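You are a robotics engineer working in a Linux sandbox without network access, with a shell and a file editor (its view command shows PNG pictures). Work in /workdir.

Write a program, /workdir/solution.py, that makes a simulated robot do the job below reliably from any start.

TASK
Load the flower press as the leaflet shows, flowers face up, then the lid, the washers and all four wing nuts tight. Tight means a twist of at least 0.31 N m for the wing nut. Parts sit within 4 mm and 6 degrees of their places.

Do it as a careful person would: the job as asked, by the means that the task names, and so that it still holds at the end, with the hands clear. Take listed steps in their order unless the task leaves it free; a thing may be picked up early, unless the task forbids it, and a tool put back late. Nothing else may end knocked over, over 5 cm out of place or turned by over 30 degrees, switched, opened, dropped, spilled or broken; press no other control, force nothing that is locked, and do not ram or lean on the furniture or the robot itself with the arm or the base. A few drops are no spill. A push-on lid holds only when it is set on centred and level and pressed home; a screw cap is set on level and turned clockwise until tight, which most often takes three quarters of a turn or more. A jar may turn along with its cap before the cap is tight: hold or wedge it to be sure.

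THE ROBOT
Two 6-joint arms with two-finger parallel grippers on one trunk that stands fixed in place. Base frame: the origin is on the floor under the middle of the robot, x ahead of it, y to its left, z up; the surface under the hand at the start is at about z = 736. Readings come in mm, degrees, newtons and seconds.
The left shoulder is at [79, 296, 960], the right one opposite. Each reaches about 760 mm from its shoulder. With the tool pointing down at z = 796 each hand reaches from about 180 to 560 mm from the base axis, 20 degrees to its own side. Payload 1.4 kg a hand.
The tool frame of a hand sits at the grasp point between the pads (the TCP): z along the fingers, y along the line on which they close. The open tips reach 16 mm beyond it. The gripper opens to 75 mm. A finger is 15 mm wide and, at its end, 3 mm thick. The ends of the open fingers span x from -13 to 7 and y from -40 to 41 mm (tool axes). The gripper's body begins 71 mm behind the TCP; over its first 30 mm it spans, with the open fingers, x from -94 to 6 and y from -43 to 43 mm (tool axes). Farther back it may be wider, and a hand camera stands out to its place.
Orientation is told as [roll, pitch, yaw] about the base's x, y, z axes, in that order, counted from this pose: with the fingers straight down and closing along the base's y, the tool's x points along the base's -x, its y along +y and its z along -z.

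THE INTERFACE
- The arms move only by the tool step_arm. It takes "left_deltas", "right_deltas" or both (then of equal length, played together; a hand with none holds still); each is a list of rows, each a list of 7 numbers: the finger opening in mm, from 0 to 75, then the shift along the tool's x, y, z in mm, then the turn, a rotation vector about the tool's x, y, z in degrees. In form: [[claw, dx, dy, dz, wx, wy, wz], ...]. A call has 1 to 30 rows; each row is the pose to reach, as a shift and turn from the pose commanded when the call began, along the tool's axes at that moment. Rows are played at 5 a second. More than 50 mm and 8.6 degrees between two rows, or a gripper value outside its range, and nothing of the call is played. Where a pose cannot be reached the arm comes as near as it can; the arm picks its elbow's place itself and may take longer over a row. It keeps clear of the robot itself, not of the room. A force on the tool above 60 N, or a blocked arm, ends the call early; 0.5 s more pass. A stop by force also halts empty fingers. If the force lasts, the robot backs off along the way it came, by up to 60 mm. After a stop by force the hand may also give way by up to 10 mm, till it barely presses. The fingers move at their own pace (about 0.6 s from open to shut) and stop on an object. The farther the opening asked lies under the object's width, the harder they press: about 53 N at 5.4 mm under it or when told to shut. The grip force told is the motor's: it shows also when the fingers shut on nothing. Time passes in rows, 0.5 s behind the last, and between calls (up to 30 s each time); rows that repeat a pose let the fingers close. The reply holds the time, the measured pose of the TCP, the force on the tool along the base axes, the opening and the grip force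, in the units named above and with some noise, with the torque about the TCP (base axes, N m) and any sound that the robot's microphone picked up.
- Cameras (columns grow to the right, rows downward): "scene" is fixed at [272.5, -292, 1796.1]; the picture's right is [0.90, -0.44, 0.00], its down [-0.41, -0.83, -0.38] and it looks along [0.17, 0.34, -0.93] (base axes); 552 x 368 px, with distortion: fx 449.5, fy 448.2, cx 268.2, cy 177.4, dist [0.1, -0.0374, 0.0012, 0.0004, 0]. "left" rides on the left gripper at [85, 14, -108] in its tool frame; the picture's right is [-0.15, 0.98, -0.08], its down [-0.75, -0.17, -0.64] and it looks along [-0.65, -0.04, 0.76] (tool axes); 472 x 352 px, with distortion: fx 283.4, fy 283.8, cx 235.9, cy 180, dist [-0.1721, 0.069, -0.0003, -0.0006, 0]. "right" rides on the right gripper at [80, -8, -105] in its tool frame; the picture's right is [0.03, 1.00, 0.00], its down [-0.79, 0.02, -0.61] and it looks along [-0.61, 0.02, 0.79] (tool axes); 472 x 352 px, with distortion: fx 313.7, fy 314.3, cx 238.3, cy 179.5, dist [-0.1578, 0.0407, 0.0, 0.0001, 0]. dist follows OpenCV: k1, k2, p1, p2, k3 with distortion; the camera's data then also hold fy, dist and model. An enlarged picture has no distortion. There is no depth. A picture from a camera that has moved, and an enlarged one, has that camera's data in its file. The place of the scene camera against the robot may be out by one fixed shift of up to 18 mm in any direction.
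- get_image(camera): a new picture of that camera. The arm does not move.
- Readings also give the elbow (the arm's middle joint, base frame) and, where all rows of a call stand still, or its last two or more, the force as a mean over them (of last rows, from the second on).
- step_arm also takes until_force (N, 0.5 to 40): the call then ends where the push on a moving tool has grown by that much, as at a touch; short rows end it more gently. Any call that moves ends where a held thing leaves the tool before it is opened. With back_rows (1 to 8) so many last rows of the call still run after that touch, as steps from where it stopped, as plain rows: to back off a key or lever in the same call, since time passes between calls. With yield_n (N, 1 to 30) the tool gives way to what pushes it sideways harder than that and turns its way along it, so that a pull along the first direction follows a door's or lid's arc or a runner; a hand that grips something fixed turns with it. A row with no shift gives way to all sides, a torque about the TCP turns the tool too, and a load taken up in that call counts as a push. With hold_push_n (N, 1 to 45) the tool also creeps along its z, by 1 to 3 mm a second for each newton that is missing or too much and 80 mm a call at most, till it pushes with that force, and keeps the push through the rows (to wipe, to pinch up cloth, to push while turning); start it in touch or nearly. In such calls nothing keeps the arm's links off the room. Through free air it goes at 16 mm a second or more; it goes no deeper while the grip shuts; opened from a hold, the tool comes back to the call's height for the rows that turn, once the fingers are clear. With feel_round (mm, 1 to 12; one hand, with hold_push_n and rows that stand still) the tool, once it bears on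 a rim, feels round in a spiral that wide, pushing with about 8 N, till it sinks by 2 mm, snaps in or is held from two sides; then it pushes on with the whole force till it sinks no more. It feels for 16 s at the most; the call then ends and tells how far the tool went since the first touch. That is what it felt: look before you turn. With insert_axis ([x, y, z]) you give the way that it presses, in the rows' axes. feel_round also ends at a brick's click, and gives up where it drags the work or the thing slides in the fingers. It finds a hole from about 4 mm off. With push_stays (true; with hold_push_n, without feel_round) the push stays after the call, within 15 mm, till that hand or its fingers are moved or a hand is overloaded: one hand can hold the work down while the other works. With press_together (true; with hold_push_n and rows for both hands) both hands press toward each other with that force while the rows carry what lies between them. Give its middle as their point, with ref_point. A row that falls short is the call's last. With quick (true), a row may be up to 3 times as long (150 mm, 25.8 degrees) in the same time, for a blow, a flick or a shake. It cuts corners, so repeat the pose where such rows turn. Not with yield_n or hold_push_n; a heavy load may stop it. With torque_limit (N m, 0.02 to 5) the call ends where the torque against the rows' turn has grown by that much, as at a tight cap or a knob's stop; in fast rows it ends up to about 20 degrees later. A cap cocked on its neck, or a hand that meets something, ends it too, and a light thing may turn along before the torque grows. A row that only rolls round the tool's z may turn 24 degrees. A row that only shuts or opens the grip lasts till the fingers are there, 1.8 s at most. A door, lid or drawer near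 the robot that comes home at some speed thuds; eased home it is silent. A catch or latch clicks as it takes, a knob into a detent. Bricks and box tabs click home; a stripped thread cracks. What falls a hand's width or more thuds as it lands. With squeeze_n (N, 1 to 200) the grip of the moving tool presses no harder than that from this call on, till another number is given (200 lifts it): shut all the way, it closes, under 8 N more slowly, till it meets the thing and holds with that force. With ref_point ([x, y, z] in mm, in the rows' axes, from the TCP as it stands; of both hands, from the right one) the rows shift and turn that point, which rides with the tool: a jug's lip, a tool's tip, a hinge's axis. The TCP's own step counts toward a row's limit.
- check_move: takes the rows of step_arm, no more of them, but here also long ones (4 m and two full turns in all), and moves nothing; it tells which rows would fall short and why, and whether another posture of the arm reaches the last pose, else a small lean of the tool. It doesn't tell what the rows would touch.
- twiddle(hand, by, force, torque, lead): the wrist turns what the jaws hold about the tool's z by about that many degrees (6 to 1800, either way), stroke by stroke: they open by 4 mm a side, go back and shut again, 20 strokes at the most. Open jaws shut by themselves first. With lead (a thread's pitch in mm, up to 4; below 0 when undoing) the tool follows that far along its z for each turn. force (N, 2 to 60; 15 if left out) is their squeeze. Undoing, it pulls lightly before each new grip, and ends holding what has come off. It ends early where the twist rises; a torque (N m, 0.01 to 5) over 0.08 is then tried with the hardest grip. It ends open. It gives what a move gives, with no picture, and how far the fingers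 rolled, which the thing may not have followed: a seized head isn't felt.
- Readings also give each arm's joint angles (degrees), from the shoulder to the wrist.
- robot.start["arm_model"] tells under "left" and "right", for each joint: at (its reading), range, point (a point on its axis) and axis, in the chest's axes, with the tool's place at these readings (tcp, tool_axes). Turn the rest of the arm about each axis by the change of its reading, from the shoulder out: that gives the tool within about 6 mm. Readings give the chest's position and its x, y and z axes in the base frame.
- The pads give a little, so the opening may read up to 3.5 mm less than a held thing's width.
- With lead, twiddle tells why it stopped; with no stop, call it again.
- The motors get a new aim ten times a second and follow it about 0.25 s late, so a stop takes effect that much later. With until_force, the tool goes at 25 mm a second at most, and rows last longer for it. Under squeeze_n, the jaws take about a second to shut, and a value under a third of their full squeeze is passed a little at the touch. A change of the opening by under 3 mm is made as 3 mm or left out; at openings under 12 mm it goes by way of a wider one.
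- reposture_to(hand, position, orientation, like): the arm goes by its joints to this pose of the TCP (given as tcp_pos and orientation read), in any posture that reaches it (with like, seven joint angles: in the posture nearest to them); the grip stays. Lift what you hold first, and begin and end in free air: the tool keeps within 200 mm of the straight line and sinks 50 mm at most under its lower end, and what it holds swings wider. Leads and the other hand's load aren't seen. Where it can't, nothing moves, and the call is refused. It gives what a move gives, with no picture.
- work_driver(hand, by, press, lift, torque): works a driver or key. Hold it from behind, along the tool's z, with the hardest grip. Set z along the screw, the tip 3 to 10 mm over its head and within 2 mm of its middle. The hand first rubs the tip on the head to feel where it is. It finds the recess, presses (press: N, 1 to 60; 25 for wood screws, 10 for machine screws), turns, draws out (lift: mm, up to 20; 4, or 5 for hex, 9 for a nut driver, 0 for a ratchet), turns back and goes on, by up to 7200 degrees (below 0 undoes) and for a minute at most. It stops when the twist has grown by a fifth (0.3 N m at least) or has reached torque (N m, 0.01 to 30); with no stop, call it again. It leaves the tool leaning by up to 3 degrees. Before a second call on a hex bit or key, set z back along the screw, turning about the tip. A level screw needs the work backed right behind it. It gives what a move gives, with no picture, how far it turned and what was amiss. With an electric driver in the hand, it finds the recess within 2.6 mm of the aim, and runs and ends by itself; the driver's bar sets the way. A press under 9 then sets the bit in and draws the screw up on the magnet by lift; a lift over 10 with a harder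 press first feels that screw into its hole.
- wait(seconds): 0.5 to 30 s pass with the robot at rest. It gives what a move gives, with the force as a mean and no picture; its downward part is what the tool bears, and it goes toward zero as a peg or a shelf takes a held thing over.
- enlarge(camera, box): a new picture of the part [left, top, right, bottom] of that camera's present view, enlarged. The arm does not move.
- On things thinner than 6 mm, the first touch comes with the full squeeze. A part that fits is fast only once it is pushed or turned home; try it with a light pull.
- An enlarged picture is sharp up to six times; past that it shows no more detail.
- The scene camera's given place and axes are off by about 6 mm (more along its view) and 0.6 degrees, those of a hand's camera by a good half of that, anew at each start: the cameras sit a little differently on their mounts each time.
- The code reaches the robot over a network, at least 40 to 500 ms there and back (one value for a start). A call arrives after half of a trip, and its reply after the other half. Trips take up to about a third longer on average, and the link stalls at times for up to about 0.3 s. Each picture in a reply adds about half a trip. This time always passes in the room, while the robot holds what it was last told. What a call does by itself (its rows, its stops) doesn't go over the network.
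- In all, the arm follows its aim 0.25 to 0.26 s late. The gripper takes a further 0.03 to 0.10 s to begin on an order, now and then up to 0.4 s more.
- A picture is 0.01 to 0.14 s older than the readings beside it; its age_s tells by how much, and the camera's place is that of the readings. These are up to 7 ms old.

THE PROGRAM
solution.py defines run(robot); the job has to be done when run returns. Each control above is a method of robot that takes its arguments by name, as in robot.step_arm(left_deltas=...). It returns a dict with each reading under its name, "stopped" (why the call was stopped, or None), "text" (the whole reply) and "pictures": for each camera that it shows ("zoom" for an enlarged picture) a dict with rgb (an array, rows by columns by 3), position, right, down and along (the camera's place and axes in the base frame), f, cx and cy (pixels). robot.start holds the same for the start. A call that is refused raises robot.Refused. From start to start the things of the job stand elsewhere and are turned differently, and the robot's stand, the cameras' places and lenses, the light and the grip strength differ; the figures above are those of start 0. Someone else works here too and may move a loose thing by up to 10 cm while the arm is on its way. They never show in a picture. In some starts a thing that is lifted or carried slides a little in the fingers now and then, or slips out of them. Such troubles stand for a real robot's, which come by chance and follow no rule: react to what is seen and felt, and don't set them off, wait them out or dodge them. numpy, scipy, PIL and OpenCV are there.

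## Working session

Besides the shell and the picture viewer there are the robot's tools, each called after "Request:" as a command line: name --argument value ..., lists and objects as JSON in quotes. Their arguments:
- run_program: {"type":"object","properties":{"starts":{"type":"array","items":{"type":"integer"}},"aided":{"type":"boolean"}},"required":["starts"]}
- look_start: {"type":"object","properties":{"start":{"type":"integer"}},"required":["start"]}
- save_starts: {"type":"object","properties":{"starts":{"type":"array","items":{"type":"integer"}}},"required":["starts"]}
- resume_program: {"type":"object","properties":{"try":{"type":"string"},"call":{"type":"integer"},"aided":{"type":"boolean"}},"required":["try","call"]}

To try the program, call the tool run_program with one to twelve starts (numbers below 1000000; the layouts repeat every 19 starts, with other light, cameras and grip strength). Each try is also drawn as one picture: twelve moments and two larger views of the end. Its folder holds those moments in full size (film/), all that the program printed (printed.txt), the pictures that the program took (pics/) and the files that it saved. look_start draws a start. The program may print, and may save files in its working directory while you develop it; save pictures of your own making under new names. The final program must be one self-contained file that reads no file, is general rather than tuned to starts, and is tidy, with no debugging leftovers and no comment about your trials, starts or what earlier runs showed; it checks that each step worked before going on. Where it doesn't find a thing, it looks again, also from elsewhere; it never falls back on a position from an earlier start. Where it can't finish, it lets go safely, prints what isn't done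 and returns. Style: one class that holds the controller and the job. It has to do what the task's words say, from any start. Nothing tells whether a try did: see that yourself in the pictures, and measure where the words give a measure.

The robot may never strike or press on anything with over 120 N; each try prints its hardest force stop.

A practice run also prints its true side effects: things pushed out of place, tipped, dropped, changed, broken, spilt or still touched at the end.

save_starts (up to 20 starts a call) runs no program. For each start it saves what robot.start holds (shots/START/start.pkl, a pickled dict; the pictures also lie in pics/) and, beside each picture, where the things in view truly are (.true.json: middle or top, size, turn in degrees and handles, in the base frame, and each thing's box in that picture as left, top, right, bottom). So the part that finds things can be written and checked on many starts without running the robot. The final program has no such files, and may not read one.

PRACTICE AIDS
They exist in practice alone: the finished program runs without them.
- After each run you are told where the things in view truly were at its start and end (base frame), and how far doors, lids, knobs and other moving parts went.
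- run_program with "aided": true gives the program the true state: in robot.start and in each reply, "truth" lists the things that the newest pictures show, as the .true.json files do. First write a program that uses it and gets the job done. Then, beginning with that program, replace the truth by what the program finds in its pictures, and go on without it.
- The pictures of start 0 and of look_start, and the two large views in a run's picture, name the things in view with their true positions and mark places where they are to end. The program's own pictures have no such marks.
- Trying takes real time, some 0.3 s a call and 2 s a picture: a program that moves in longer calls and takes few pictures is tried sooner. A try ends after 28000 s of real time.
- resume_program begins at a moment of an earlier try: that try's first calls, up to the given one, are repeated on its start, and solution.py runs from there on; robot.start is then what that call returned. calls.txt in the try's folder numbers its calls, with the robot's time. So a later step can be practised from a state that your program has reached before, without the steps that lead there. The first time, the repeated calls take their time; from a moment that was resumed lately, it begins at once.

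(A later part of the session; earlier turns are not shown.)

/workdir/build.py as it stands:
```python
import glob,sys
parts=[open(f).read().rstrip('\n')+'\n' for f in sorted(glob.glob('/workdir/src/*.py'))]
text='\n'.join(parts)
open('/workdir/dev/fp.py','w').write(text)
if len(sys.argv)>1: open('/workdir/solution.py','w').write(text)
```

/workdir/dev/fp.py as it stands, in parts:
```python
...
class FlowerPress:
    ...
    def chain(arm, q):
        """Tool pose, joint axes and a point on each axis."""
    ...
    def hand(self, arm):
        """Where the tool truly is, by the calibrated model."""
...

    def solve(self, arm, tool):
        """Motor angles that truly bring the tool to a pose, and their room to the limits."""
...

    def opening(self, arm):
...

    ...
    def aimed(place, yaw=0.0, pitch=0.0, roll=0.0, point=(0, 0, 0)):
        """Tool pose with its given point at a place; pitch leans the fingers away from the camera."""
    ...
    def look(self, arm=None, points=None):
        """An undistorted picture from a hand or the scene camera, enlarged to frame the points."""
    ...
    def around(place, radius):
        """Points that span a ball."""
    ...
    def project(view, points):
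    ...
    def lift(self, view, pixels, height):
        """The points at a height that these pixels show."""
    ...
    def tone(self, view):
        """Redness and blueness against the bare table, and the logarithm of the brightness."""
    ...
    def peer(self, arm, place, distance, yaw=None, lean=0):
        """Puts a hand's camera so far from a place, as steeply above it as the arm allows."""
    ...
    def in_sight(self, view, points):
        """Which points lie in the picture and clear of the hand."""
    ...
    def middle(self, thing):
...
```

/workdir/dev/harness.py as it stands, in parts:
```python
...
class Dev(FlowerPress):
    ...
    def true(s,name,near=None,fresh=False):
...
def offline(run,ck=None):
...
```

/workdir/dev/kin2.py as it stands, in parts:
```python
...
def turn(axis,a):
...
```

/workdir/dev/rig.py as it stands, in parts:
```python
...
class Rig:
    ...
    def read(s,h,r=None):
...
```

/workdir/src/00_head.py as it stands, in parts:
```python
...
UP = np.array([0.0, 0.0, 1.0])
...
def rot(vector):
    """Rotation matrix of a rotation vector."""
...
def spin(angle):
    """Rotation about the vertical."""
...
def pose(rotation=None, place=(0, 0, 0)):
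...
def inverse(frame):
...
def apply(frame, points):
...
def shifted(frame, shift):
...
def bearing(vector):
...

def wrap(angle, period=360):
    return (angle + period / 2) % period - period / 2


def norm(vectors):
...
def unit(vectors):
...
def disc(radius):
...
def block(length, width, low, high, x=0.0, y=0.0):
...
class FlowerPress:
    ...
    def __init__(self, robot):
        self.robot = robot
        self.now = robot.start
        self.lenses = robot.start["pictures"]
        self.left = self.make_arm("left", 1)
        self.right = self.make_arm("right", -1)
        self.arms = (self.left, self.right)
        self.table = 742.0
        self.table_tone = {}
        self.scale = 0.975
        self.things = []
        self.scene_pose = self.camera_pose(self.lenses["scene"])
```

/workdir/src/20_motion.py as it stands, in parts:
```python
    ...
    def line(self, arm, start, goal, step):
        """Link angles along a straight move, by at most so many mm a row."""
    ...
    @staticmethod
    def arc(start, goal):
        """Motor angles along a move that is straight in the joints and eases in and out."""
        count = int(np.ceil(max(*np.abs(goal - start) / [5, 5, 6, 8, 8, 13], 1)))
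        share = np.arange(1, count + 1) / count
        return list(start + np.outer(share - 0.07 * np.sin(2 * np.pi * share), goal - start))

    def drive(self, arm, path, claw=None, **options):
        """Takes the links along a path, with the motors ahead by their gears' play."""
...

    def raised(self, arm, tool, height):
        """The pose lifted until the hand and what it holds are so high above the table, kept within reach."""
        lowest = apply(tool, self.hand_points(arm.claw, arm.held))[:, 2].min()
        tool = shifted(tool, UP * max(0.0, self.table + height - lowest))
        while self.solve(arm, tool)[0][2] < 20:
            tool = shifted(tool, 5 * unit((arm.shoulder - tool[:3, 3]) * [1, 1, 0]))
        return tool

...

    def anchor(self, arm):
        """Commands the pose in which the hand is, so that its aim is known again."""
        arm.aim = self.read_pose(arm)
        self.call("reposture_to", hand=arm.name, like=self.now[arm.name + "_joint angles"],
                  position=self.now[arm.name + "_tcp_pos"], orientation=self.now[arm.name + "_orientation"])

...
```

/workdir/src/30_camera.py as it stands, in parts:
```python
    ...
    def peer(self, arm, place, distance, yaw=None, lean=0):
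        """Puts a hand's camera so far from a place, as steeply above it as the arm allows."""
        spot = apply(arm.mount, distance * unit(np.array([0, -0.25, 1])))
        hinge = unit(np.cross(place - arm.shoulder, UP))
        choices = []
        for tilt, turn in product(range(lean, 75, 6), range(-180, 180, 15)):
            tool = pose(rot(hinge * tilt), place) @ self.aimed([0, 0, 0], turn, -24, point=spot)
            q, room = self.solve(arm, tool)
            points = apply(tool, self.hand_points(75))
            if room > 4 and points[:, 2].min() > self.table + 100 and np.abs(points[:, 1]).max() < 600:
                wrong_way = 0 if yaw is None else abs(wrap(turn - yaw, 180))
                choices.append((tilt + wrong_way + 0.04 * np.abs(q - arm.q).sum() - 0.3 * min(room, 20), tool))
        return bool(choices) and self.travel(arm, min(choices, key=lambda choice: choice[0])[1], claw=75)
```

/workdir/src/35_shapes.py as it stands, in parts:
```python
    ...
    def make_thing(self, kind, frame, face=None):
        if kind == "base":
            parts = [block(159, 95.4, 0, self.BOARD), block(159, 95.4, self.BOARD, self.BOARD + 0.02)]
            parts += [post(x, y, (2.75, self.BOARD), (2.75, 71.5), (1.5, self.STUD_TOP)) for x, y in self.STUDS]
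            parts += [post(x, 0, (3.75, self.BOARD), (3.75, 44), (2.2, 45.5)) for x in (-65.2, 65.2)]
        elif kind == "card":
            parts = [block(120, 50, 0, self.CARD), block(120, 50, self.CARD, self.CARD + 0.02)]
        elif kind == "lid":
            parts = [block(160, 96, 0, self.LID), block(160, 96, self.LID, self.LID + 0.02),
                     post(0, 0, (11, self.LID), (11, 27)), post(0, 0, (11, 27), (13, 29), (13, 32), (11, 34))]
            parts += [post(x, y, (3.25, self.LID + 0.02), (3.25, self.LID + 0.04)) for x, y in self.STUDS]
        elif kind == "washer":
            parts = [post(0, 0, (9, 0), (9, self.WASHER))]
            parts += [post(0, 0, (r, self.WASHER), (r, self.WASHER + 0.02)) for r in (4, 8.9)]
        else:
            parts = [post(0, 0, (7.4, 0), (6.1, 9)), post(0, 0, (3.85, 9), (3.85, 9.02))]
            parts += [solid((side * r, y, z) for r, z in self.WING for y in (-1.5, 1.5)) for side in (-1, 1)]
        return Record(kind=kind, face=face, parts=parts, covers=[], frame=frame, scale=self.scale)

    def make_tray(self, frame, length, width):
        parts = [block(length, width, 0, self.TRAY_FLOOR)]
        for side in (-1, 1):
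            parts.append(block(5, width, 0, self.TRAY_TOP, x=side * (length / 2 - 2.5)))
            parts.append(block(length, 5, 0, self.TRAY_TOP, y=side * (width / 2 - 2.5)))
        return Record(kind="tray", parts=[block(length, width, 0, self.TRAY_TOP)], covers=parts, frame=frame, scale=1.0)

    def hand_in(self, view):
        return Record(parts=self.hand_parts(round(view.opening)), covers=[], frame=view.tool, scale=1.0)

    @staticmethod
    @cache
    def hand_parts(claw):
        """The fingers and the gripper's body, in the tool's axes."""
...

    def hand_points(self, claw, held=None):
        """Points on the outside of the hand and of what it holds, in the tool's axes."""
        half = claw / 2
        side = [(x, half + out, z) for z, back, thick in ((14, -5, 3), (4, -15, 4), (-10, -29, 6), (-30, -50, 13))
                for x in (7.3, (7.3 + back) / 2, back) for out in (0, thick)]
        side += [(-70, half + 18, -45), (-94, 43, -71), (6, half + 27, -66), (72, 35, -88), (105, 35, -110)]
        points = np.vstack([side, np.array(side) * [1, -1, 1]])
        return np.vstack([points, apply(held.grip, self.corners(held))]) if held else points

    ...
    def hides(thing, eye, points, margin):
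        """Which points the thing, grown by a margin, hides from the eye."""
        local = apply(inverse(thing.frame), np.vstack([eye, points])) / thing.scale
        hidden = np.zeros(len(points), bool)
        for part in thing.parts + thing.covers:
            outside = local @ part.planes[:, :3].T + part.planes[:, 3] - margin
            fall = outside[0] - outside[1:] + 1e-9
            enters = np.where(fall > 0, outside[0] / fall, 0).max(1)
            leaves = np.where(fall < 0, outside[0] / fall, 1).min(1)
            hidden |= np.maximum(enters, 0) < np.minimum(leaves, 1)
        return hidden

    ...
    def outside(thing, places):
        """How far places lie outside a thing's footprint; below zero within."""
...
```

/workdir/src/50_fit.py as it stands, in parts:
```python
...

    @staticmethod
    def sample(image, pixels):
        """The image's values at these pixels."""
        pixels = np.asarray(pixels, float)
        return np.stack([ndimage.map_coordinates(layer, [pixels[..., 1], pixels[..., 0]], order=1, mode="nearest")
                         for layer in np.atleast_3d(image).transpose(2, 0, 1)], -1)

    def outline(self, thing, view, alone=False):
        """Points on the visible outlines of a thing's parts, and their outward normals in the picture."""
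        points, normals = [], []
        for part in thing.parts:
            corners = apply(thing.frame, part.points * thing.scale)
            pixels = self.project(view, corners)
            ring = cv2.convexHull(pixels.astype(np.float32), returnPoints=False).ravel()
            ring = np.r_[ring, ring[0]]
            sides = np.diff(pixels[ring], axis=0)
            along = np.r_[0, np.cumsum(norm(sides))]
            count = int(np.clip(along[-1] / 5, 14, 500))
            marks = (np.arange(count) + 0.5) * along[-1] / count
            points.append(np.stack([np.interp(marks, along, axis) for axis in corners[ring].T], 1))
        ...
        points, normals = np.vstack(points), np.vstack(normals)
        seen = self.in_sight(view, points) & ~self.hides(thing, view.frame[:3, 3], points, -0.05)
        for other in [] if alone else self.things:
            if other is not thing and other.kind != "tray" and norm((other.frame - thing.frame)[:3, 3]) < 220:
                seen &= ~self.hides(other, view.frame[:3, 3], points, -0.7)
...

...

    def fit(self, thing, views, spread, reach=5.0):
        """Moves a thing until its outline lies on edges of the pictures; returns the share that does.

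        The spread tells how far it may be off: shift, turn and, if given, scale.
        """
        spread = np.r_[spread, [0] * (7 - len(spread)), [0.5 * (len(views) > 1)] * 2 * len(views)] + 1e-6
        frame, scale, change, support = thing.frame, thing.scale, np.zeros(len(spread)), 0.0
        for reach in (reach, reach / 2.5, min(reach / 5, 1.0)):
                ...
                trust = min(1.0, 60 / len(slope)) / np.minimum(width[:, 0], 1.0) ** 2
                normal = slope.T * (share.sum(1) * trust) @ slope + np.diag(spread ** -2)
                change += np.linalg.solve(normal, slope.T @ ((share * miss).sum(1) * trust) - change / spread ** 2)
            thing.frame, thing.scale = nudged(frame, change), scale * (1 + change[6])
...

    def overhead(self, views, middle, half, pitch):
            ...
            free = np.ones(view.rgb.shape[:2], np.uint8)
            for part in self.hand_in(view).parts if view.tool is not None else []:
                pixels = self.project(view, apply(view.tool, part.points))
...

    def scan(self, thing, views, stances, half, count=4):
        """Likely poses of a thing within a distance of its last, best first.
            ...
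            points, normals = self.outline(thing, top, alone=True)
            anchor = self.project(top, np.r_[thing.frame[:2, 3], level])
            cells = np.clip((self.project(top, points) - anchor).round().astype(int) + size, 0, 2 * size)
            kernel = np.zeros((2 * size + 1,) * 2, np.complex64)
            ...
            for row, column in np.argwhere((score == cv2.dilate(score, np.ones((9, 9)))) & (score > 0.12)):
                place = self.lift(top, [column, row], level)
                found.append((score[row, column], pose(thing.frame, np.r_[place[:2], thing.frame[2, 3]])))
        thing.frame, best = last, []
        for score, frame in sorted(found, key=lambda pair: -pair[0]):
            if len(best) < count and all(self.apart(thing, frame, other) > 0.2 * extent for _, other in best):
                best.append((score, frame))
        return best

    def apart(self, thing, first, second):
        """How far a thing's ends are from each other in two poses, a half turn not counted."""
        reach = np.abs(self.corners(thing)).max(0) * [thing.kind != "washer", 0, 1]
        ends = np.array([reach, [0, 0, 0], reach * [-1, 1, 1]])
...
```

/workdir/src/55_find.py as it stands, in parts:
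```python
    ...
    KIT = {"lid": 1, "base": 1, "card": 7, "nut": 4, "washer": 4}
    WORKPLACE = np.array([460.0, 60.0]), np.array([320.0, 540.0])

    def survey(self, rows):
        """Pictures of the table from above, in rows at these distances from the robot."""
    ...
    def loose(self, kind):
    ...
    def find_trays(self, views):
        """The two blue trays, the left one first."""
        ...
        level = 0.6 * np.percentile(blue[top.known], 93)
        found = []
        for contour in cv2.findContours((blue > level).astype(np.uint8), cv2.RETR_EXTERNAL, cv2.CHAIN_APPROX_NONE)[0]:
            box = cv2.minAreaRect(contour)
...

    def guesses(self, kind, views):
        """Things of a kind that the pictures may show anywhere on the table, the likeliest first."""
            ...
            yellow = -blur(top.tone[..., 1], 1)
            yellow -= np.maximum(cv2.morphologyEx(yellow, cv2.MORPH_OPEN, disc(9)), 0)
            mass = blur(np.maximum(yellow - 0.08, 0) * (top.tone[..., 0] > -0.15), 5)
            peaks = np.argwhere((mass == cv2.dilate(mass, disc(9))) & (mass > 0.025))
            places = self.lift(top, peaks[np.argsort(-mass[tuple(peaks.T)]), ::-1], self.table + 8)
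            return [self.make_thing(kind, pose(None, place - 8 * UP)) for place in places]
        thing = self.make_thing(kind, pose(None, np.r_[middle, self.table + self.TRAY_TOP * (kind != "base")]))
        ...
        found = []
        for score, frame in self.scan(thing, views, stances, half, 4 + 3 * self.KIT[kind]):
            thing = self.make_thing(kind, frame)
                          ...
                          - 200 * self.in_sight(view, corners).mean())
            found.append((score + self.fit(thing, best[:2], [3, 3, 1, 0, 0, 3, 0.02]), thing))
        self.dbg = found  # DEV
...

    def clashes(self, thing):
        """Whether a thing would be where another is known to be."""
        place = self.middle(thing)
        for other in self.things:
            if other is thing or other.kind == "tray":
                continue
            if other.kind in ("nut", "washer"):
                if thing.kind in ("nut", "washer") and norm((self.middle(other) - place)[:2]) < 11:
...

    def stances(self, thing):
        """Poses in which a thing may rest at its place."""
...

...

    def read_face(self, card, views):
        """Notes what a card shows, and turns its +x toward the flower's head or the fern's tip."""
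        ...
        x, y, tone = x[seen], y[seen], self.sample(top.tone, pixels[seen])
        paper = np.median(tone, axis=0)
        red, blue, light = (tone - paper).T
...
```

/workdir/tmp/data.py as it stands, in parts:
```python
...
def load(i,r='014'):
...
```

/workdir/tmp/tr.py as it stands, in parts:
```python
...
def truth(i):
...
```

View /workdir/tmp/s.png

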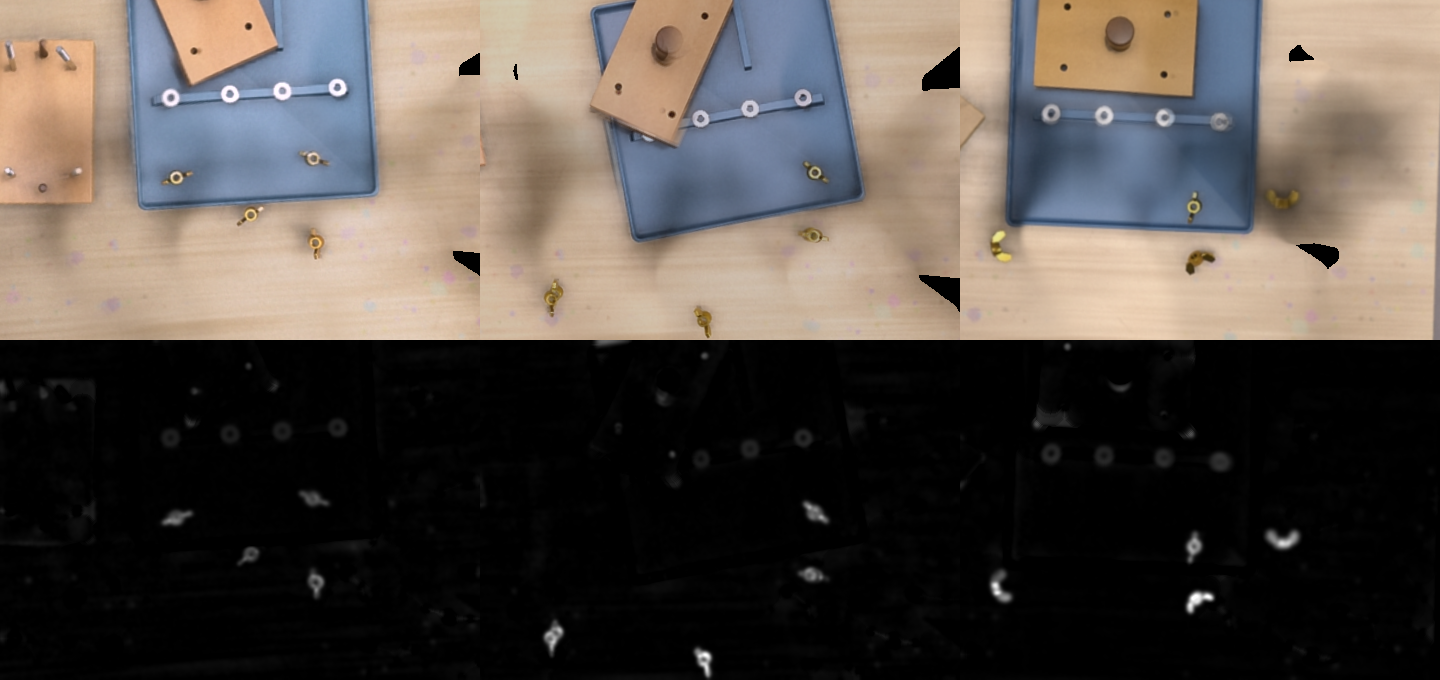

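```bash
cd /workdir && python3 - <<'E'
t=open('src/50_fit.py').read()
t=t.replace('''                place = self.lift(top, [column, row], level)
                found.append((score[row, column], pose(thing.frame, np.r_[place[:2], thing.frame[2, 3]])))
        thing.frame, best = last, []
        for score, frame in sorted(found, key=lambda pair: -pair[0]):
            if len(best) < count and all(self.apart(thing, frame, other) > 0.2 * extent for _, other in best):
                best.append((score, frame))
        return best
''','''                place = self.lift(top, [column, row], level)
                if (np.abs(place[:2] - last[:2, 3]) < half).all():
                    found.append((score[row, column], pose(thing.frame, np.r_[place[:2], thing.frame[2, 3]])))
        best = []
        for score, thing.frame in sorted(found, key=lambda pair: -pair[0]):
            if len(best) < count and not self.clashes(thing):
                if all(self.apart(thing, thing.frame, other) > 0.2 * extent for _, other in best):
                    best.append((score, thing.frame))
        thing.frame = last
        return best
''')
open('src/50_fit.py','w').write(t)
t=open('src/55_find.py').read()
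t=t.replace("np.maximum(cv2.morphologyEx(yellow, cv2.MORPH_OPEN, disc(9)), 0)","np.maximum(cv2.morphologyEx(yellow, cv2.MORPH_OPEN, disc(9)), -0.25)").replace("mass > 0.025","mass > 0.015")
t=t.replace("4 + 3 * self.KIT[kind]","6 + 3 * self.KIT[kind]").replace("[3, 3, 1, 0, 0, 3, 0.02]), thing))","[3, 3, 1, 0, 0, 3, 0.02]), thing))")
t=t.replace('''            if other is thing or other.kind == "tray":
                continue
''','''            if other is thing or (other.kind == "tray" and thing.kind != "base"):
                continue
''')
a=t.index("        paper = np.median(tone, axis=0)")
t=t[:a]+'''        if seen.mean() < 0.4:
            return None
        paper = np.median(tone, axis=0)[:2]
        ink = norm(tone[:, :2] - paper) > 0.08
        looks = np.r_[paper, ink.mean()]
        face = min(self.FACES, key=lambda name: norm((looks - self.FACES[name]) * [2.5, 1, 1.5]))
        if face and (ink @ (x - x.mean()) < 0) != (face == "fern"):
            card.frame = card.frame @ pose(spin(180))
        return face

    def looks_right(self, thing, view):
        """Whether a thing has its own colour where it is taken to be."""
        if thing.kind == "card":
            face = self.read_face(thing, [view])
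            thing.face = thing.face or face
            return face is not None and face == thing.face
        if thing.kind not in ("nut", "washer"):
            return True
        corners = np.vstack([0.7 * part.points + 0.3 * part.points.mean(0) for part in thing.parts[::2]])
        blue = np.median(self.sample(self.tone(view), self.project(view, apply(thing.frame, corners * thing.scale)))[:, 1])
        self.dbg = blue  # DEV
        return blue < -0.08 if thing.kind == "nut" else blue > 0.0

    def spot(self, thing, view, half=18):
        """Finds a thing near its last place in a close picture; tells whether it is there."""
        last, found = thing.frame, []
        tilt = {"lid": 1.5, "nut": 2.0}.get(thing.kind, 0.0)
        for score, thing.frame in self.scan(thing, [view], self.stances(thing), half, 6):
            support = self.fit(thing, [view], [2, 2, 0.3, tilt, tilt, 4], 3 if thing.kind in ("nut", "washer") else 5)
            print('   spot', thing.kind, '%.2f %.2f' % (score, support), self.middle(thing), '%.0f %.0f' % (bearing(thing.frame[:, 0]), np.degrees(np.arccos(min(1, thing.frame[2, 2]))))) if not found else 0  # DEV
            if support > 0.55 and not self.clashes(thing) and self.looks_right(thing, view):
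                found.append((support + score, thing.frame))
        thing.frame = max(found, key=lambda pair: pair[0])[1] if found else last
        return bool(found)

    def close_up(self, arm, thing, margin=22):
        return self.look(arm, self.around(self.middle(thing), np.abs(self.corners(thing)[:, 0]).max() + margin))

    def inspect(self, arm, thing):
        """Looks at a thing from above and, failing that, from aside; tells whether it is there."""
        for yaw, lean in ((90, 0), (0, 18)):
            if self.peer(arm, self.middle(thing), 280, yaw, lean) and self.spot(thing, self.close_up(arm, thing)):
                return True
        return False

    def nearer_arm(self, place):
        return min(self.arms, key=lambda arm: norm(place[:2] - arm.shoulder[:2]))

    def take_stock(self, kinds, rows):
        """Looks over the table and finds anew all loose things of these kinds."""
        views = self.survey(rows)
        self.things = [thing for thing in self.things if thing.kind not in (*kinds, "tray")] + self.find_trays(views)
        for kind in kinds:
            wanted = self.KIT[kind] - sum(thing.kind == kind for thing in self.fitted)
            for thing in self.guesses(kind, views):
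                if len(self.loose(kind)) < wanted and not self.clashes(thing):
                    if kind in ("nut", "washer") or self.fitted:
                        thing.scale = self.scale
                    if self.inspect(self.nearer_arm(self.middle(thing)), thing):
                        self.things.append(thing)
'''
t=t.replace('''    WORKPLACE =''','''    # Redness and blueness of the paper, and the share that is printed on; the last is a tray's floor.
    FACES = {"daisy": (0.14, 0.25, 0.25), "pansy": (-0.03, -0.24, 0.2), "fern": (-0.08, 0.06, 0.15),
             "spacer": (0.12, -0.08, 0.0), None: (-0.4, 0.4, 0.2)}
    WORKPLACE =''')
open('src/55_find.py','w').write(t)
t=open('src/00_head.py').read()
t=t.replace("        self.things = []\n","        self.things = []\n        self.fitted = []\n")
open('src/00_head.py','w').write(t)
E
python3 build.py; cat > tmp/a.py <<'E'
from data import *
import io,contextlib
for i in range(10):
    s,V=load(i); s.scale=0.975; S=[v for v in V if v.tag=='survey']; s.fitted=[]
    s.things=s.find_trays(S); C=[v for v in V if isinstance(v.tag,dict)]; k=s.true('base')[0]['size'][0]/160
    print(i)
    for kind in ('lid','card','base','nut','washer'):
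        out=''; t0=time.time()
        if kind=='nut': s.scale=k
        for g in s.guesses(kind,S):
            if len(s.loose(kind))>=s.KIT[kind] or s.clashes(g) or (kind=='nut' and g.frame[0,3]>650): continue
            if kind=='washer': g.scale=k
            P=s.middle(g)
            vs=[v for v in C if norm(P[:2]-v.tag['centre'][:2])<28 and s.in_sight(v,P[None])[0]]
            if not vs:
                out+=' ?'+(s.read_face(g,S) if kind=='card' else '')[:2]; s.things.append(g); continue
            for v in vs:
                b=io.StringIO()
                with contextlib.redirect_stdout(b): ok=s.spot(g,v)
                out+=' %s%s'%('+' if ok else 'FAIL',','.join(b.getvalue().split()[2:4]))
                if kind=='card': out+='%s/%s/%d'%(str(g.face)[:2],v.tag['name'][:2],abs(wrap(bearing(g.frame[:,0])-v.tag['yaw'])))
                if kind=='nut': out+='t%d/%d,b%.2f'%(np.degrees(np.arccos(min(1,g.frame[2,2]))),v.tag['tilt'],s.dbg)
                if kind=='washer' and ok: out+='b%.2f'%s.dbg
            if ok: s.things.append(g)
        print('  ',kind,'%.0fs'%(time.time()-t0),out.replace('0.','.'))
E
cd tmp; python3 a.py
```

```text
0
   lid 2s  +.55,.94 +.66,.95
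   card 3s  ?sp ?sp ?sp +.73,.93sp/sp/179 +.75,.85fe/fe/0 +.65,.81pa/pa/0 +.75,.86da/da/0
   base 2s  +.51,.92 +.44,.87
   nut 3s  +.58,.87t115/118,b-.94 +.74,.91t118/118,b-.96 +.40,.91t94/96,b-.96 +.54,.89t96/96,b-.97 +.50,.91t98/96,b-.94 +.48,.91t97/96,b-.88 ?
   washer 1s  ? ? +.77,.87b.18 +.75,.88b.18
1
   lid 2s  +.77,.98 +.67,.95
   card 3s  +.72,.96sp/sp/1 +.73,.95da/da/1 ?sp +.69,.97pa/pa/1 ?sp ?sp +.52,.79fe/fe/2
   base 2s  +.49,.95 +.59,.87
   nut 4s  FAIL.39,.88t0/0,b.23 +.42,.90t0/0,b-.36 FAIL.37,.85t0/0,b.23 +.42,.92t0/0,b-.38 FAIL.39,.89t0/0,b.23 +.37,.91t0/0,b.06 FAIL.37,.89t0/0,b.22 +.33,.90t0/0,b-.42 FAIL.58,.85t0/0,b.23 +.54,.86t0/0,b-.36
   washer 1s  +.72,.79b.24 ? ? ?
2
   lid 2s  +.52,.91 +.58,.86
   card 3s  +.71,.96sp/sp/2 ?sp +.64,.98fe/fe/2 ?sp +.62,.98da/da/2 +.60,.75pa/pa/2 ?sp
   base 2s  +.36,.94 +.45,.83
   nut 3s  +.50,.78t116/118,b-.87 +.45,.87t118/118,b-1.05 +.49,.79t115/0,b-.81 +.49,.88t118/0,b-1.13 ? +.55,.88t114/118,b-1.18 +.55,.91t118/118,b-1.06 ?
   washer 1s  +.77,.84b.24 +.79,.86b.24 FAIL.23,.40 FAIL.25,.53 ? ?
3
   lid 2s  +.65,.94 +.66,.83
   card 3s  +.85,.95fe/fe/0 +.80,.93sp/sp/0 ?sp ?sp +.67,.96da/da/0 ?sp +.66,.80pa/pa/0
   base 2s  +.48,.92 +.55,.86
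   nut 4s  FAIL.35,.93t0/0,b.13 +.49,.85t120/0,b-.96 FAIL.35,.89t0/0,b.16 +.36,.93t0/0,b-.90 FAIL.38,.87t0/0,b.17 +.43,.94t0/0,b-.73 FAIL.41,.79t0/0,b.17 +.39,.93t0/0,b-.76
   washer 1s  +.74,.84b.17 +.81,.86b.17 ? ?
4
   lid 2s  +.62,.96 +.66,.86
   card 3s  ?sp ?sp +.80,.99sp/sp/179 +.60,.71fe/fe/0 +.75,.89pa/pa/0 ?sp +.57,.65da/da/0
   base 2s  +.54,.94 +.55,.83
   nut 4s  +.61,.90t94/96,b-.88 +.51,.90t98/96,b-.04 FAIL.37,.81t0/0,b.26 +.47,.88t0/0,b-.68 +.55,.92t95/96,b-.77 +.69,.91t95/96,b-.80 +.48,.94t96/96,b-.80 +.67,.94t97/96,b-.80
   washer 1s  ? +.74,.85b.07 +.41,.89b.05 ?
5
   lid 2s  +.54,.93 +.64,.96
   card 3s  +.86,.97pa/pa/0 +.67,.82da/da/0 ?sp +.79,.98fe/fe/0 +.71,.98sp/sp/179 ?sp ?sp
   base 2s  +.37,.94 +.46,.88
   nut 3s  FAIL.47,.95t0/0,b.03 +.54,.91t0/0,b-.64 ? FAIL.44,.88t0/0,b.05 +.50,.93t0/0,b-.61 +.57,.92t0/0,b-.61 +.57,.94t0/0,b-.67
   washer 1s  ? +.72,.87b.06 +.70,.85b.06 ?
6
   lid 2s  +.58,.97 +.53,.90
   card 3s  ?sp +.85,.96da/da/0 ?sp +.70,.88fe/fe/0 +.62,.82pa/pa/0 +.73,.98sp/sp/0 ?sp
   base 2s  +.33,.87 +.38,.82
   nut 3s  FAIL.38,.88t0/0,b.12 +.42,.94t0/0,b-.63 FAIL.54,.85t0/0,b.19 +.61,.94t0/0,b-.65 FAIL.54,.93t0/0,b.12 +.63,.93t0/0,b-.71 +.41,.93t0/0,b-.71 +.42,.93t0/0,b-.71
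   washer 1s  +.70,.85b.13 +.70,.84b.17 ? ?
7
   lid 1s  ?
   card 2s  ?sp ?sp ?sp ?pa ?da ?sp ?fe
   base 2s  ?
   nut 0s  ? ? ? ?
   washer 0s  ? ? ? ?
8
   lid 2s  +.61,.95 +.65,.95
   card 3s  ?sp ?sp ?sp +.70,.90sp/sp/0 +.68,.97fe/fe/1 +.69,.95da/da/1 +.68,.89pa/pa/1
   base 2s  +.53,.86 +.49,.68
   nut 3s  FAIL.50,.87t0/0,b.19 +.52,.92t0/0,b-.58 ? FAIL.52,.89t0/0,b.21 +.55,.83t0/0,b-.48 FAIL.35,.93t0/0,b.19 +.37,.92t0/0,b-.58
   washer 1s  +.74,.82b.21 ? ? +.79,.86b.21
9
   lid 2s  +.65,.92 +.61,.86
   card 3s  ?sp +.70,.76pa/pa/1 +.86,.97sp/sp/178 ?sp +.77,.90da/da/0 ?sp +.82,.97fe/fe/0
   base 2s  +.39,.90 +.46,.86
   nut 3s  FAIL.44,.89t0/0,b.15 +.37,.94t1/0,b-.98 FAIL.38,.94t0/0,b.16 +.43,.94t0/0,b-.96 FAIL.37,.87t0/0,b.12 +.44,.95t0/0,b-.99 FAIL.55,.78t0/0,b.18 +.49,.93t0/0,b-.76
   washer 1s  +.71,.86b.22 +.74,.84b.22 ? ?
```

```bash
cd /workdir && python3 - <<'E'
t=open('src/55_find.py').read()
a=t.index("        corners = np.vstack([0.7"); b=t.index("    def spot")
t=t[:a]+'''        pixels = self.project(view, apply(thing.frame, self.corners(thing)))
        blue = np.percentile(self.sample(self.tone(view), 0.8 * pixels[:, None] + 0.2 * pixels[::5])[..., 1], 15)
        self.dbg = blue  # DEV
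        return (blue < -0.2) == (thing.kind == "nut")

'''+t[b:]
open('src/55_find.py','w').write(t)
E
python3 build.py; cd tmp; python3 a.py | grep -E "nut|washer"
```

```text
   nut 3s  +.58,.87t115/118,b-1.09 +.74,.91t118/118,b-1.13 +.40,.91t94/96,b-1.01 +.54,.89t96/96,b-1.07 +.50,.91t98/96,b-1.05 +.48,.91t97/96,b-.94 ?
   washer 1s  ? ? +.77,.87b.17 +.75,.88b.17
   nut 5s  FAIL.39,.88t0/0,b-.07 +.42,.90t0/0,b-.43 FAIL.37,.85t0/0,b-.09 +.42,.92t0/0,b-.43 FAIL.39,.89t0/0,b-.06 +.37,.91t0/0,b-.40 +.37,.89t1/0,b-.17 +.32,.90t0/0,b-.49 FAIL.58,.85t0/0,b-.06 +.54,.86t0/0,b-.45
   washer 1s  +.72,.79b.22 ? ? ?
   nut 3s  +.50,.78t116/118,b-1.16 +.45,.87t118/118,b-1.17 +.49,.79t115/0,b-1.18 +.49,.88t118/0,b-1.23 ? +.55,.88t114/118,b-1.41 +.55,.91t118/118,b-1.21 ?
   washer 1s  +.77,.84b.24 +.79,.86b.24 FAIL.23,.40 FAIL.25,.53 ? ?
   nut 4s  +.35,.93t2/0,b-.38 +.46,.85t0/0,b-1.12 +.35,.89t1/0,b-.38 +.35,.93t0/0,b-1.12 +.38,.87t3/0,b-.21 +.45,.94t0/0,b-.94 +.41,.79t3/0,b-.21 +.40,.93t0/0,b-.93
   washer 1s  +.74,.84b.17 +.81,.86b.17 ? ?
   nut 4s  +.61,.90t94/96,b-.91 +.51,.90t98/96,b-.61 +.37,.81t1/0,b.21 +.46,.88t0/0,b-.85 +.55,.92t95/96,b-.95 +.69,.91t95/96,b-.86 +.48,.94t96/96,b-.91 +.67,.94t97/96,b-.84
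   washer 1s  ? +.74,.85b.07 +.41,.89b-.05 ?
   nut 3s  +.47,.95t1/0,b-.57 +.48,.91t0/0,b-.73 ? +.44,.88t1/0,b-.51 +.53,.93t0/0,b-.71 +.57,.92t0/0,b-.76 +.57,.94t0/0,b-.76
   washer 1s  ? +.72,.87b.06 +.70,.85b.06 ?
   nut 4s  +.38,.88t1/0,b-.36 +.42,.94t0/0,b-.72 +.54,.85t1/0,b-.43 +.63,.94t0/0,b-.72 +.54,.93t1/0,b-.48 +.59,.93t0/0,b-.85 +.41,.93t0/0,b-.78 +.42,.93t0/0,b-.88
   washer 1s  +.70,.85b.13 +.70,.84b.16 ? ?
   nut 0s  ? ? ? ?
   washer 1s  ? ? ? ?
   nut 3s  +.50,.87t0/0,b-.23 +.53,.92t0/0,b-.69 ? +.52,.89t1/0,b-.18 +.53,.94t0/0,b-.58 +.35,.93t1/0,b-.26 +.36,.92t0/0,b-.03
   washer 1s  +.74,.82b.21 ? ? +.79,.86b.21
   nut 4s  +.44,.89t0/0,b-.52 +.40,.94t1/0,b-1.30 +.38,.94t1/0,b-.59 +.44,.94t0/0,b-1.30 +.37,.87t1/0,b-.52 +.43,.95t0/0,b-1.24 +.55,.78t3/0,b-.41 +.49,.93t0/0,b-.99
   washer 1s  +.71,.86b.22 +.74,.84b.22 ? ?
```

```bash
cd /workdir
python3 - <<'E'
t=open('src/35_shapes.py').read()
t=t.replace("parts=parts, covers=[], frame=frame, scale=self.scale)","parts=parts, frame=frame, scale=self.scale, tilts=(0,), tried=[])")
a=t.index("    def make_tray"); b=t.index("    @staticmethod\n    @cache")
t=t[:a]+'''    def make_tray(self, frame, length, width):
        parts = [block(length, width, 0, self.TRAY_FLOOR)]
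        for side in (-1, 1):
            parts.append(block(5, width, 0, self.TRAY_TOP, x=side * (length / 2 - 2.5)))
            parts.append(block(length, 5, 0, self.TRAY_TOP, y=side * (width / 2 - 2.5)))
        if frame[1, 3] < 50:
            parts.append(block(8, 0.76 * width, 0, self.TRAY_TOP, x=-14))
        return Record(kind="tray", face=None, parts=parts, frame=frame, scale=1.0, tried=[])

    def hand_at(self, tool, claw):
        return Record(parts=self.hand_parts(round(claw)), frame=tool, scale=1.0)

'''+t[b:]
t=t.replace("self.hand_in(view)","self.hand_at(view.tool, view.opening)").replace("thing.parts + thing.covers","thing.parts")
a=t.index("    def hand_points"); b=t.index("    @staticmethod\n    def corners")
t=t[:a]+'''    @staticmethod
    @cache
    def hand_edges(claw):
        z = np.r_[14, 14, 14, 14:-45:-3]
        back = np.r_[4, 1, -2, np.interp(z[3:], [-45, -30, 14], [-70, -50, -5])]
        thick = np.interp(z, [-66, -10, 14], [27, 5.5, 3])
        side = [np.c_[x + 0 * z, claw / 2 + out * thick, z] for x in (7.3, back) for out in (0, 1)]
        body = [(x, y, z) for x, z in ((-94, -71), (6, -66), (72, -88), (105, -110)) for y in (0, 14, 28, 43)]
        side = np.vstack(side + body + [(6, claw / 2 + 27, -66), (-86, claw / 2 + 27, -66)])
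        return np.vstack([side, side * [1, -1, 1]])

    def hand_points(self, claw, held=None):
        """Points on the outside of the hand and of what it holds, in the tool's axes."""
        points = self.hand_edges(round(claw))
        return np.vstack([points, apply(held.grip, self.corners(held))]) if held else points

'''+t[b:]
t+='''
    @staticmethod
    def distance(thing, points):
        """About how near the nearest of the points comes to a thing; below zero within."""
        local = apply(inverse(thing.frame), points) / thing.scale
        return min((local @ part.planes[:, :3].T + part.planes[:, 3]).max(1).min() for part in thing.parts)

    def others(self, thing):
        """All known things but this one; what is fitted to the press goes where the press goes."""
        for part in self.fitted:
            if part is not thing:
                part.frame = self.press.frame @ part.seat
        fitted = [part for part in self.fitted if part.kind != "lid"]
        return [other for other in self.things + fitted if other is not thing]
'''
open('src/35_shapes.py','w').write(t)

t=open('src/50_fit.py').read()
t=t.replace("self.hand_in(view)","self.hand_at(view.tool, view.opening)")
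t=t.replace('''else self.things:
            if other is not thing and other.kind''','''else self.others(thing):
            if other.kind''')
t=t.replace("def fit(self, thing, views, spread, reach=5.0):","def fit(self, thing, views, spread, reach=5.0, axes=np.eye(3)):")
t=t.replace("shift, turn and, if given, scale.","shift and turn in the given axes and, if given, scale.")
t=t.replace('''        frame, scale, change, support =''','''        prior = np.diag(spread ** -2)
        prior[:6, :6] = np.kron(np.eye(2), axes[:3, :3]) @ prior[:6, :6] @ np.kron(np.eye(2), axes[:3, :3].T)
        frame, scale, change, support =''').replace("+ np.diag(spread ** -2)\n","+ prior\n").replace("- change / spread ** 2)","- prior @ change)").replace("len(views)] + 1e-6","len(views)] + 1e-5")
t=t.replace('''            anchor = self.project(top, np.r_[thing.frame[:2, 3], level])
            cells''','''            anchor = self.project(top, np.r_[thing.frame[:2, 3], level])
            cells''')
open('src/50_fit.py','w').write(t)

t=open('src/00_head.py').read()
t=t.replace("        self.fitted = []\n","        self.fitted = []\n        self.press = None\n        self.reserved = []\n")
open('src/00_head.py','w').write(t)

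t=open('src/20_motion.py').read()
a=t.index("    def raised"); b=t.index("    def anchor")
t=t[:a]+'''    def raised(self, arm, tool):
        """The pose lifted clear of all things and kept within reach; what is held is carried low."""
        points = apply(tool, self.hand_points(self.opening(arm), arm.held))
        floor = np.full(len(points), self.table + (35 if arm.held else 100))
        for other in self.others(arm.held):
            top = apply(other.frame, self.corners(other))[:, 2].max()
            floor = np.maximum(floor, top + 14 - np.maximum(self.outside(other, points) - 40, 0))
        tool = shifted(tool, UP * max(0.0, (floor - points[:, 2]).max()))
        while self.solve(arm, tool)[0][2] < 12:
            tool = shifted(tool, 5 * unit((arm.shoulder - tool[:3, 3]) * [1, 1, 0]))
        return tool

    def travel(self, arm, goal, claw=None):
        """Brings a hand to a pose once the other has made room."""
        if not self.other(arm).parked:
            self.park(self.other(arm))
        return self.cross(arm, goal, claw)

    def cross(self, arm, goal, claw=None):
        """Goes up, across everything on the table and down to a pose."""
        arm.parked = False
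        start, end = self.raised(arm, self.hand(arm)), self.raised(arm, goal)
        path = self.line(arm, self.hand(arm), start, 15)
        claws = None if claw is None else [arm.claw] * len(path) + [claw]
        for q in self.arc(self.solve(arm, start)[0], self.solve(arm, end)[0], 0.6 if arm.held else 1.0):
            tool = arm.foot @ self.chain(arm, q + self.sag(arm, q) + arm.offset)[0]
            path.append(self.solve(arm, self.raised(arm, tool))[0])
        return self.drive(arm, path + self.line(arm, end, goal, 15), claws)

    def park(self, arm):
        place = [230, arm.side * 330, self.table] if arm.held else [250, arm.side * 430, 960]
        goal = self.aimed(place)
        if arm.held:
            goal = self.raised(arm, pose(spin(-bearing(-self.hand(arm)[:, 0])) @ self.hand(arm)[:3, :3], place))
        arm.parked = self.cross(arm, goal)

    def other(self, arm):
        return self.right if arm is self.left else self.left

'''+t[b:]
t=t.replace("def arc(start, goal):","def arc(start, goal, pace=1.0):").replace("/ [5, 5, 6, 8, 8, 13], 1)","/ [5, 5, 6, 8, 8, 13] / pace, 1)")
open('src/20_motion.py','w').write(t)

t=open('src/55_find.py').read()
a=t.index("    def stances"); b=t.index("    def read_face")
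t=t[:a]+'''    def stances(self, thing, heights):
        """Poses in which a thing may rest at its place, on ground of these heights."""
        step = {"washer": 180, "nut": 12}.get(thing.kind, 4)
        return [self.resting(thing, spin(yaw) @ rot([tilt, 0, 0]), np.r_[self.middle(thing)[:2], height])
                for height in heights for tilt in thing.tilts for yaw in range(0, 360 if tilt else 180, step)]

    def resting(self, thing, turn, place):
        """The pose in which a thing, turned so, has its middle above a place and its lowest point level with it."""
        corners = self.corners(thing) @ turn.T
        return pose(turn, place - np.r_[(corners.min(0) + corners.max(0))[:2] / 2, corners[:, 2].min()])

    def underside(self, thing):
        return apply(thing.frame, self.corners(thing))[:, 2].min() if thing.kind == "nut" else thing.frame[2, 3]

    def grounds(self, thing):
        """The heights at which a thing may have come to rest at its place."""
        heights, bare = [], True
        for other in self.others(thing) if thing.kind != "base" else []:
            beyond = self.outside(other, self.middle(thing))
            if other.kind == "tray" and beyond < 5:
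                levels = {"nut": [self.TRAY_FLOOR], "washer": [self.TRAY_TOP, self.TRAY_FLOOR]}
                heights += [self.table + level for level in levels.get(thing.kind, [self.TRAY_TOP])]
                bare &= beyond > -5
            elif other.kind in ("base", "lid", "card") and beyond < 0:
                heights.append(apply(other.frame, other.parts[1].points * other.scale)[:, 2].mean())
        return heights + [self.table] * bool(bare)

'''+t[b:]
a=t.index("    def spot"); b=t.index("    def nearer_arm")
t=t[:a]+'''    def spot(self, thing, views, half=18, heights=None):
        """Finds a thing near its last place in close pictures; tells whether it is there."""
        last, found = thing.frame, []
        small = thing.kind in ("nut", "washer")
        tilt = {"lid": 1.5, "nut": 2.0}.get(thing.kind, 0.0)
        stances = self.stances(thing, heights or [self.underside(thing)])
        for score, frame in self.scan(thing, views[:1], stances, half, 6):
            reversed_ = frame[2, 2] > 0.5 and frame[:, 0] @ last[:, 0] < 0
            thing.frame = frame @ pose(spin(180 * reversed_))
            support = self.fit(thing, views, [2, 2, 0.3, tilt, tilt, 4], 3 if small else 5)
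            print('   spot', thing.kind, '%.2f %.2f' % (score, support), self.middle(thing), '%.0f %.0f' % (bearing(thing.frame[:, 0]), lean(thing.frame))) if not found else 0  # DEV
            if support > 0.58 and not self.clashes(thing) and any(self.looks_right(thing, view) for view in views):
                found.append((support + score, thing.frame))
        thing.frame = max(found, key=lambda pair: pair[0])[1] if found else last
        return bool(found)

    def close_up(self, arm, thing, margin=22):
        return self.look(arm, self.around(self.middle(thing), np.abs(self.corners(thing)[:, 0]).max() + margin))

    def inspect(self, arm, thing, half=18):
        """Looks at a thing from above and from aside; tells whether it is within a distance of its place."""
        views = []
        for yaw, slant in ((90, 0), (0, 24)):
            self.peer(arm, self.middle(thing), 265 + half, yaw, slant)
            views.append(self.close_up(arm, thing, half + 6))
        thing.tilts = (0, 96, 118) if thing.kind == "nut" else (0,)
        there = any(self.spot(thing, order, half, self.grounds(thing)) for order in (views, views[::-1]))
        thing.tilts = (min(thing.tilts, key=lambda tilt: abs(tilt - lean(thing.frame))),)
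        return there

    def forget(self, thing):
        self.things = [other for other in self.things if other is not thing]

'''+t[b:]
t=t.replace('''                    if kind in ("nut", "washer") or self.fitted:
                        thing.scale = self.scale
                    if self.inspect(self.nearer_arm(self.middle(thing)), thing):
                        self.things.append(thing)
''','''                    if self.inspect(self.nearer_arm(self.middle(thing)), thing):
                        self.things.append(thing)
            if kind == "card" and self.loose(kind) and not self.press:
                self.rescale(np.median([card.scale for card in self.loose(kind)]) - 0.01)

    def rescale(self, scale):
        self.scale = scale
        for thing in self.things:
            if thing.kind != "tray":
                thing.scale = scale
''')
t=t.replace("[3, 3, 1, 0, 0, 3, 0.02])","[3, 3, 1, 0, 0, 3, 0.02 * unsized])").replace('''        found = []
        for score, frame in self.scan(thing, views, stances''','''        found, unsized = [], kind in ("lid", "card") and not self.press
        for score, frame in self.scan(thing, views, stances''')
t=t.replace("for place in places]","for place in places if place[0] < 655][:16]")
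t=t.replace('''        for other in self.things:
            if other is thing or (other.kind == "tray" and thing.kind != "base"):
                continue
''','''        for other in self.things if thing is self.press else self.others(thing):
            if other is thing or any(other is arm.held for arm in self.arms):
                continue
            if other.kind == "tray" and thing.kind != "base":
                continue
''')
open('src/55_find.py','w').write(t)
t=open('src/00_head.py').read()
t=t.replace('''def wrap(''','''def lean(frame):
    """Angle between a pose's z and the vertical."""
    return float(np.degrees(np.arccos(np.clip(frame[2, 2], -1, 1))))


def wrap(''')
open('src/00_head.py','w').write(t)
t=open('src/30_camera.py').read()
t=t.replace("lean=0","slant=0").replace("range(lean,","range(slant,")
open('src/30_camera.py','w').write(t)
E
cd tmp; python3 - <<'E'
from tr import *
import numpy as np
for i in range(19):
    T=truth(i); d=lambda t:int(min(np.hypot(t['centre'][0]-60,t['centre'][1]-s) for s in(300,-300)))
    print(i,'lid',[d(t) for t in T if 'lid' in t['name']],'w',[d(t) for t in T if 'washer' in t['name']],'base',[(d(t),int(t['centre'][1]),int(t['yaw'])%180) for t in T if 'base' in t['name']],'n',[(int(t['centre'][0]),int(t['centre'][1]),t['tilt']) for t in T if t['name']=='wing nut'])
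E
```

```text
0 lid [570] w [533, 509, 487, 471] base [(526, 99, 51)] n [(404, -6, 96), (448, -288, 96), (386, -202, 118)]
1 lid [489] w [] base [(553, 10, 71)] n [(414, -185, 0), (413, -219, 0), (394, -299, 0), (474, -358, 0)]
2 lid [503] w [444, 418] base [(499, 67, 72)] n [(394, -76, 96), (390, -237, 118), (353, -148, 118), (406, -212, 0)]
3 lid [557] w [516, 511] base [(502, 100, 5)] n [(381, -16, 0), (326, -132, 0), (475, -233, 0), (497, -265, 0)]
4 lid [526] w [474, 445, 441] base [(541, 9, 95)] n [(383, -85, 96), (355, -382, 96), (357, -229, 96), (413, -298, 0)]
5 lid [591] w [523, 517, 514, 515] base [(533, 19, 22)] n [(454, 87, 0), (478, -201, 0), (406, -181, 0)]
6 lid [470] w [453, 437] base [(533, 34, 130)] n [(352, 188, 0), (318, -256, 0), (392, -241, 0), (415, -282, 0)]
7 lid [579] w [494, 500, 510, 526] base [(559, -29, 8)] n [(367, -112, 0), (352, -293, 0), (462, -236, 0)]
8 lid [614] w [525, 511, 506, 505] base [(552, 5, 0)] n [(475, -124, 0), (412, -264, 0), (439, -198, 0)]
9 lid [554] w [483, 483, 489] base [(532, 95, 11)] n [(351, -30, 0), (413, -287, 0), (326, -179, 0), (476, -288, 0)]
10 lid [560] w [501, 503] base [(548, 14, 104)] n [(457, -170, 0), (482, -242, 118), (413, -314, 96), (494, -320, 0)]
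11 lid [567] w [553, 525, 499, 479] base [(451, 190, 23)] n [(435, -10, 0), (469, -234, 0), (328, -192, 0)]
12 lid [571] w [552, 522, 484] base [(483, 169, 153)] n [(367, 35, 0), (394, -138, 0), (290, -215, 0), (438, -191, 0)]
13 lid [522] w [489, 462, 442] base [(497, 89, 7)] n [(327, -93, 96), (280, -137, 118), (302, -249, 118), (415, -268, 0)]
14 lid [576] w [523, 551] base [(483, -81, 169)] n [(433, -235, 118), (385, -386, 96), (458, -290, 118), (563, -378, 0)]
15 lid [603] w [557, 529, 500, 480] base [(529, 93, 71)] n [(363, -35, 0), (387, -292, 0), (475, -145, 0)]
16 lid [599] w [541, 515, 494, 478] base [(507, 149, 101)] n [(375, -44, 0), (388, -130, 0), (444, -94, 0)]
17 lid [530] w [535, 497, 432] base [(493, 104, 20)] n [(357, -41, 118), (320, -260, 96), (356, -91, 118), (406, -159, 0)]
18 lid [550] w [529, 477, 464] base [(493, 114, 82)] n [(354, -18, 0), (437, -102, 0), (422, -253, 0), (430, -188, 0)]
```

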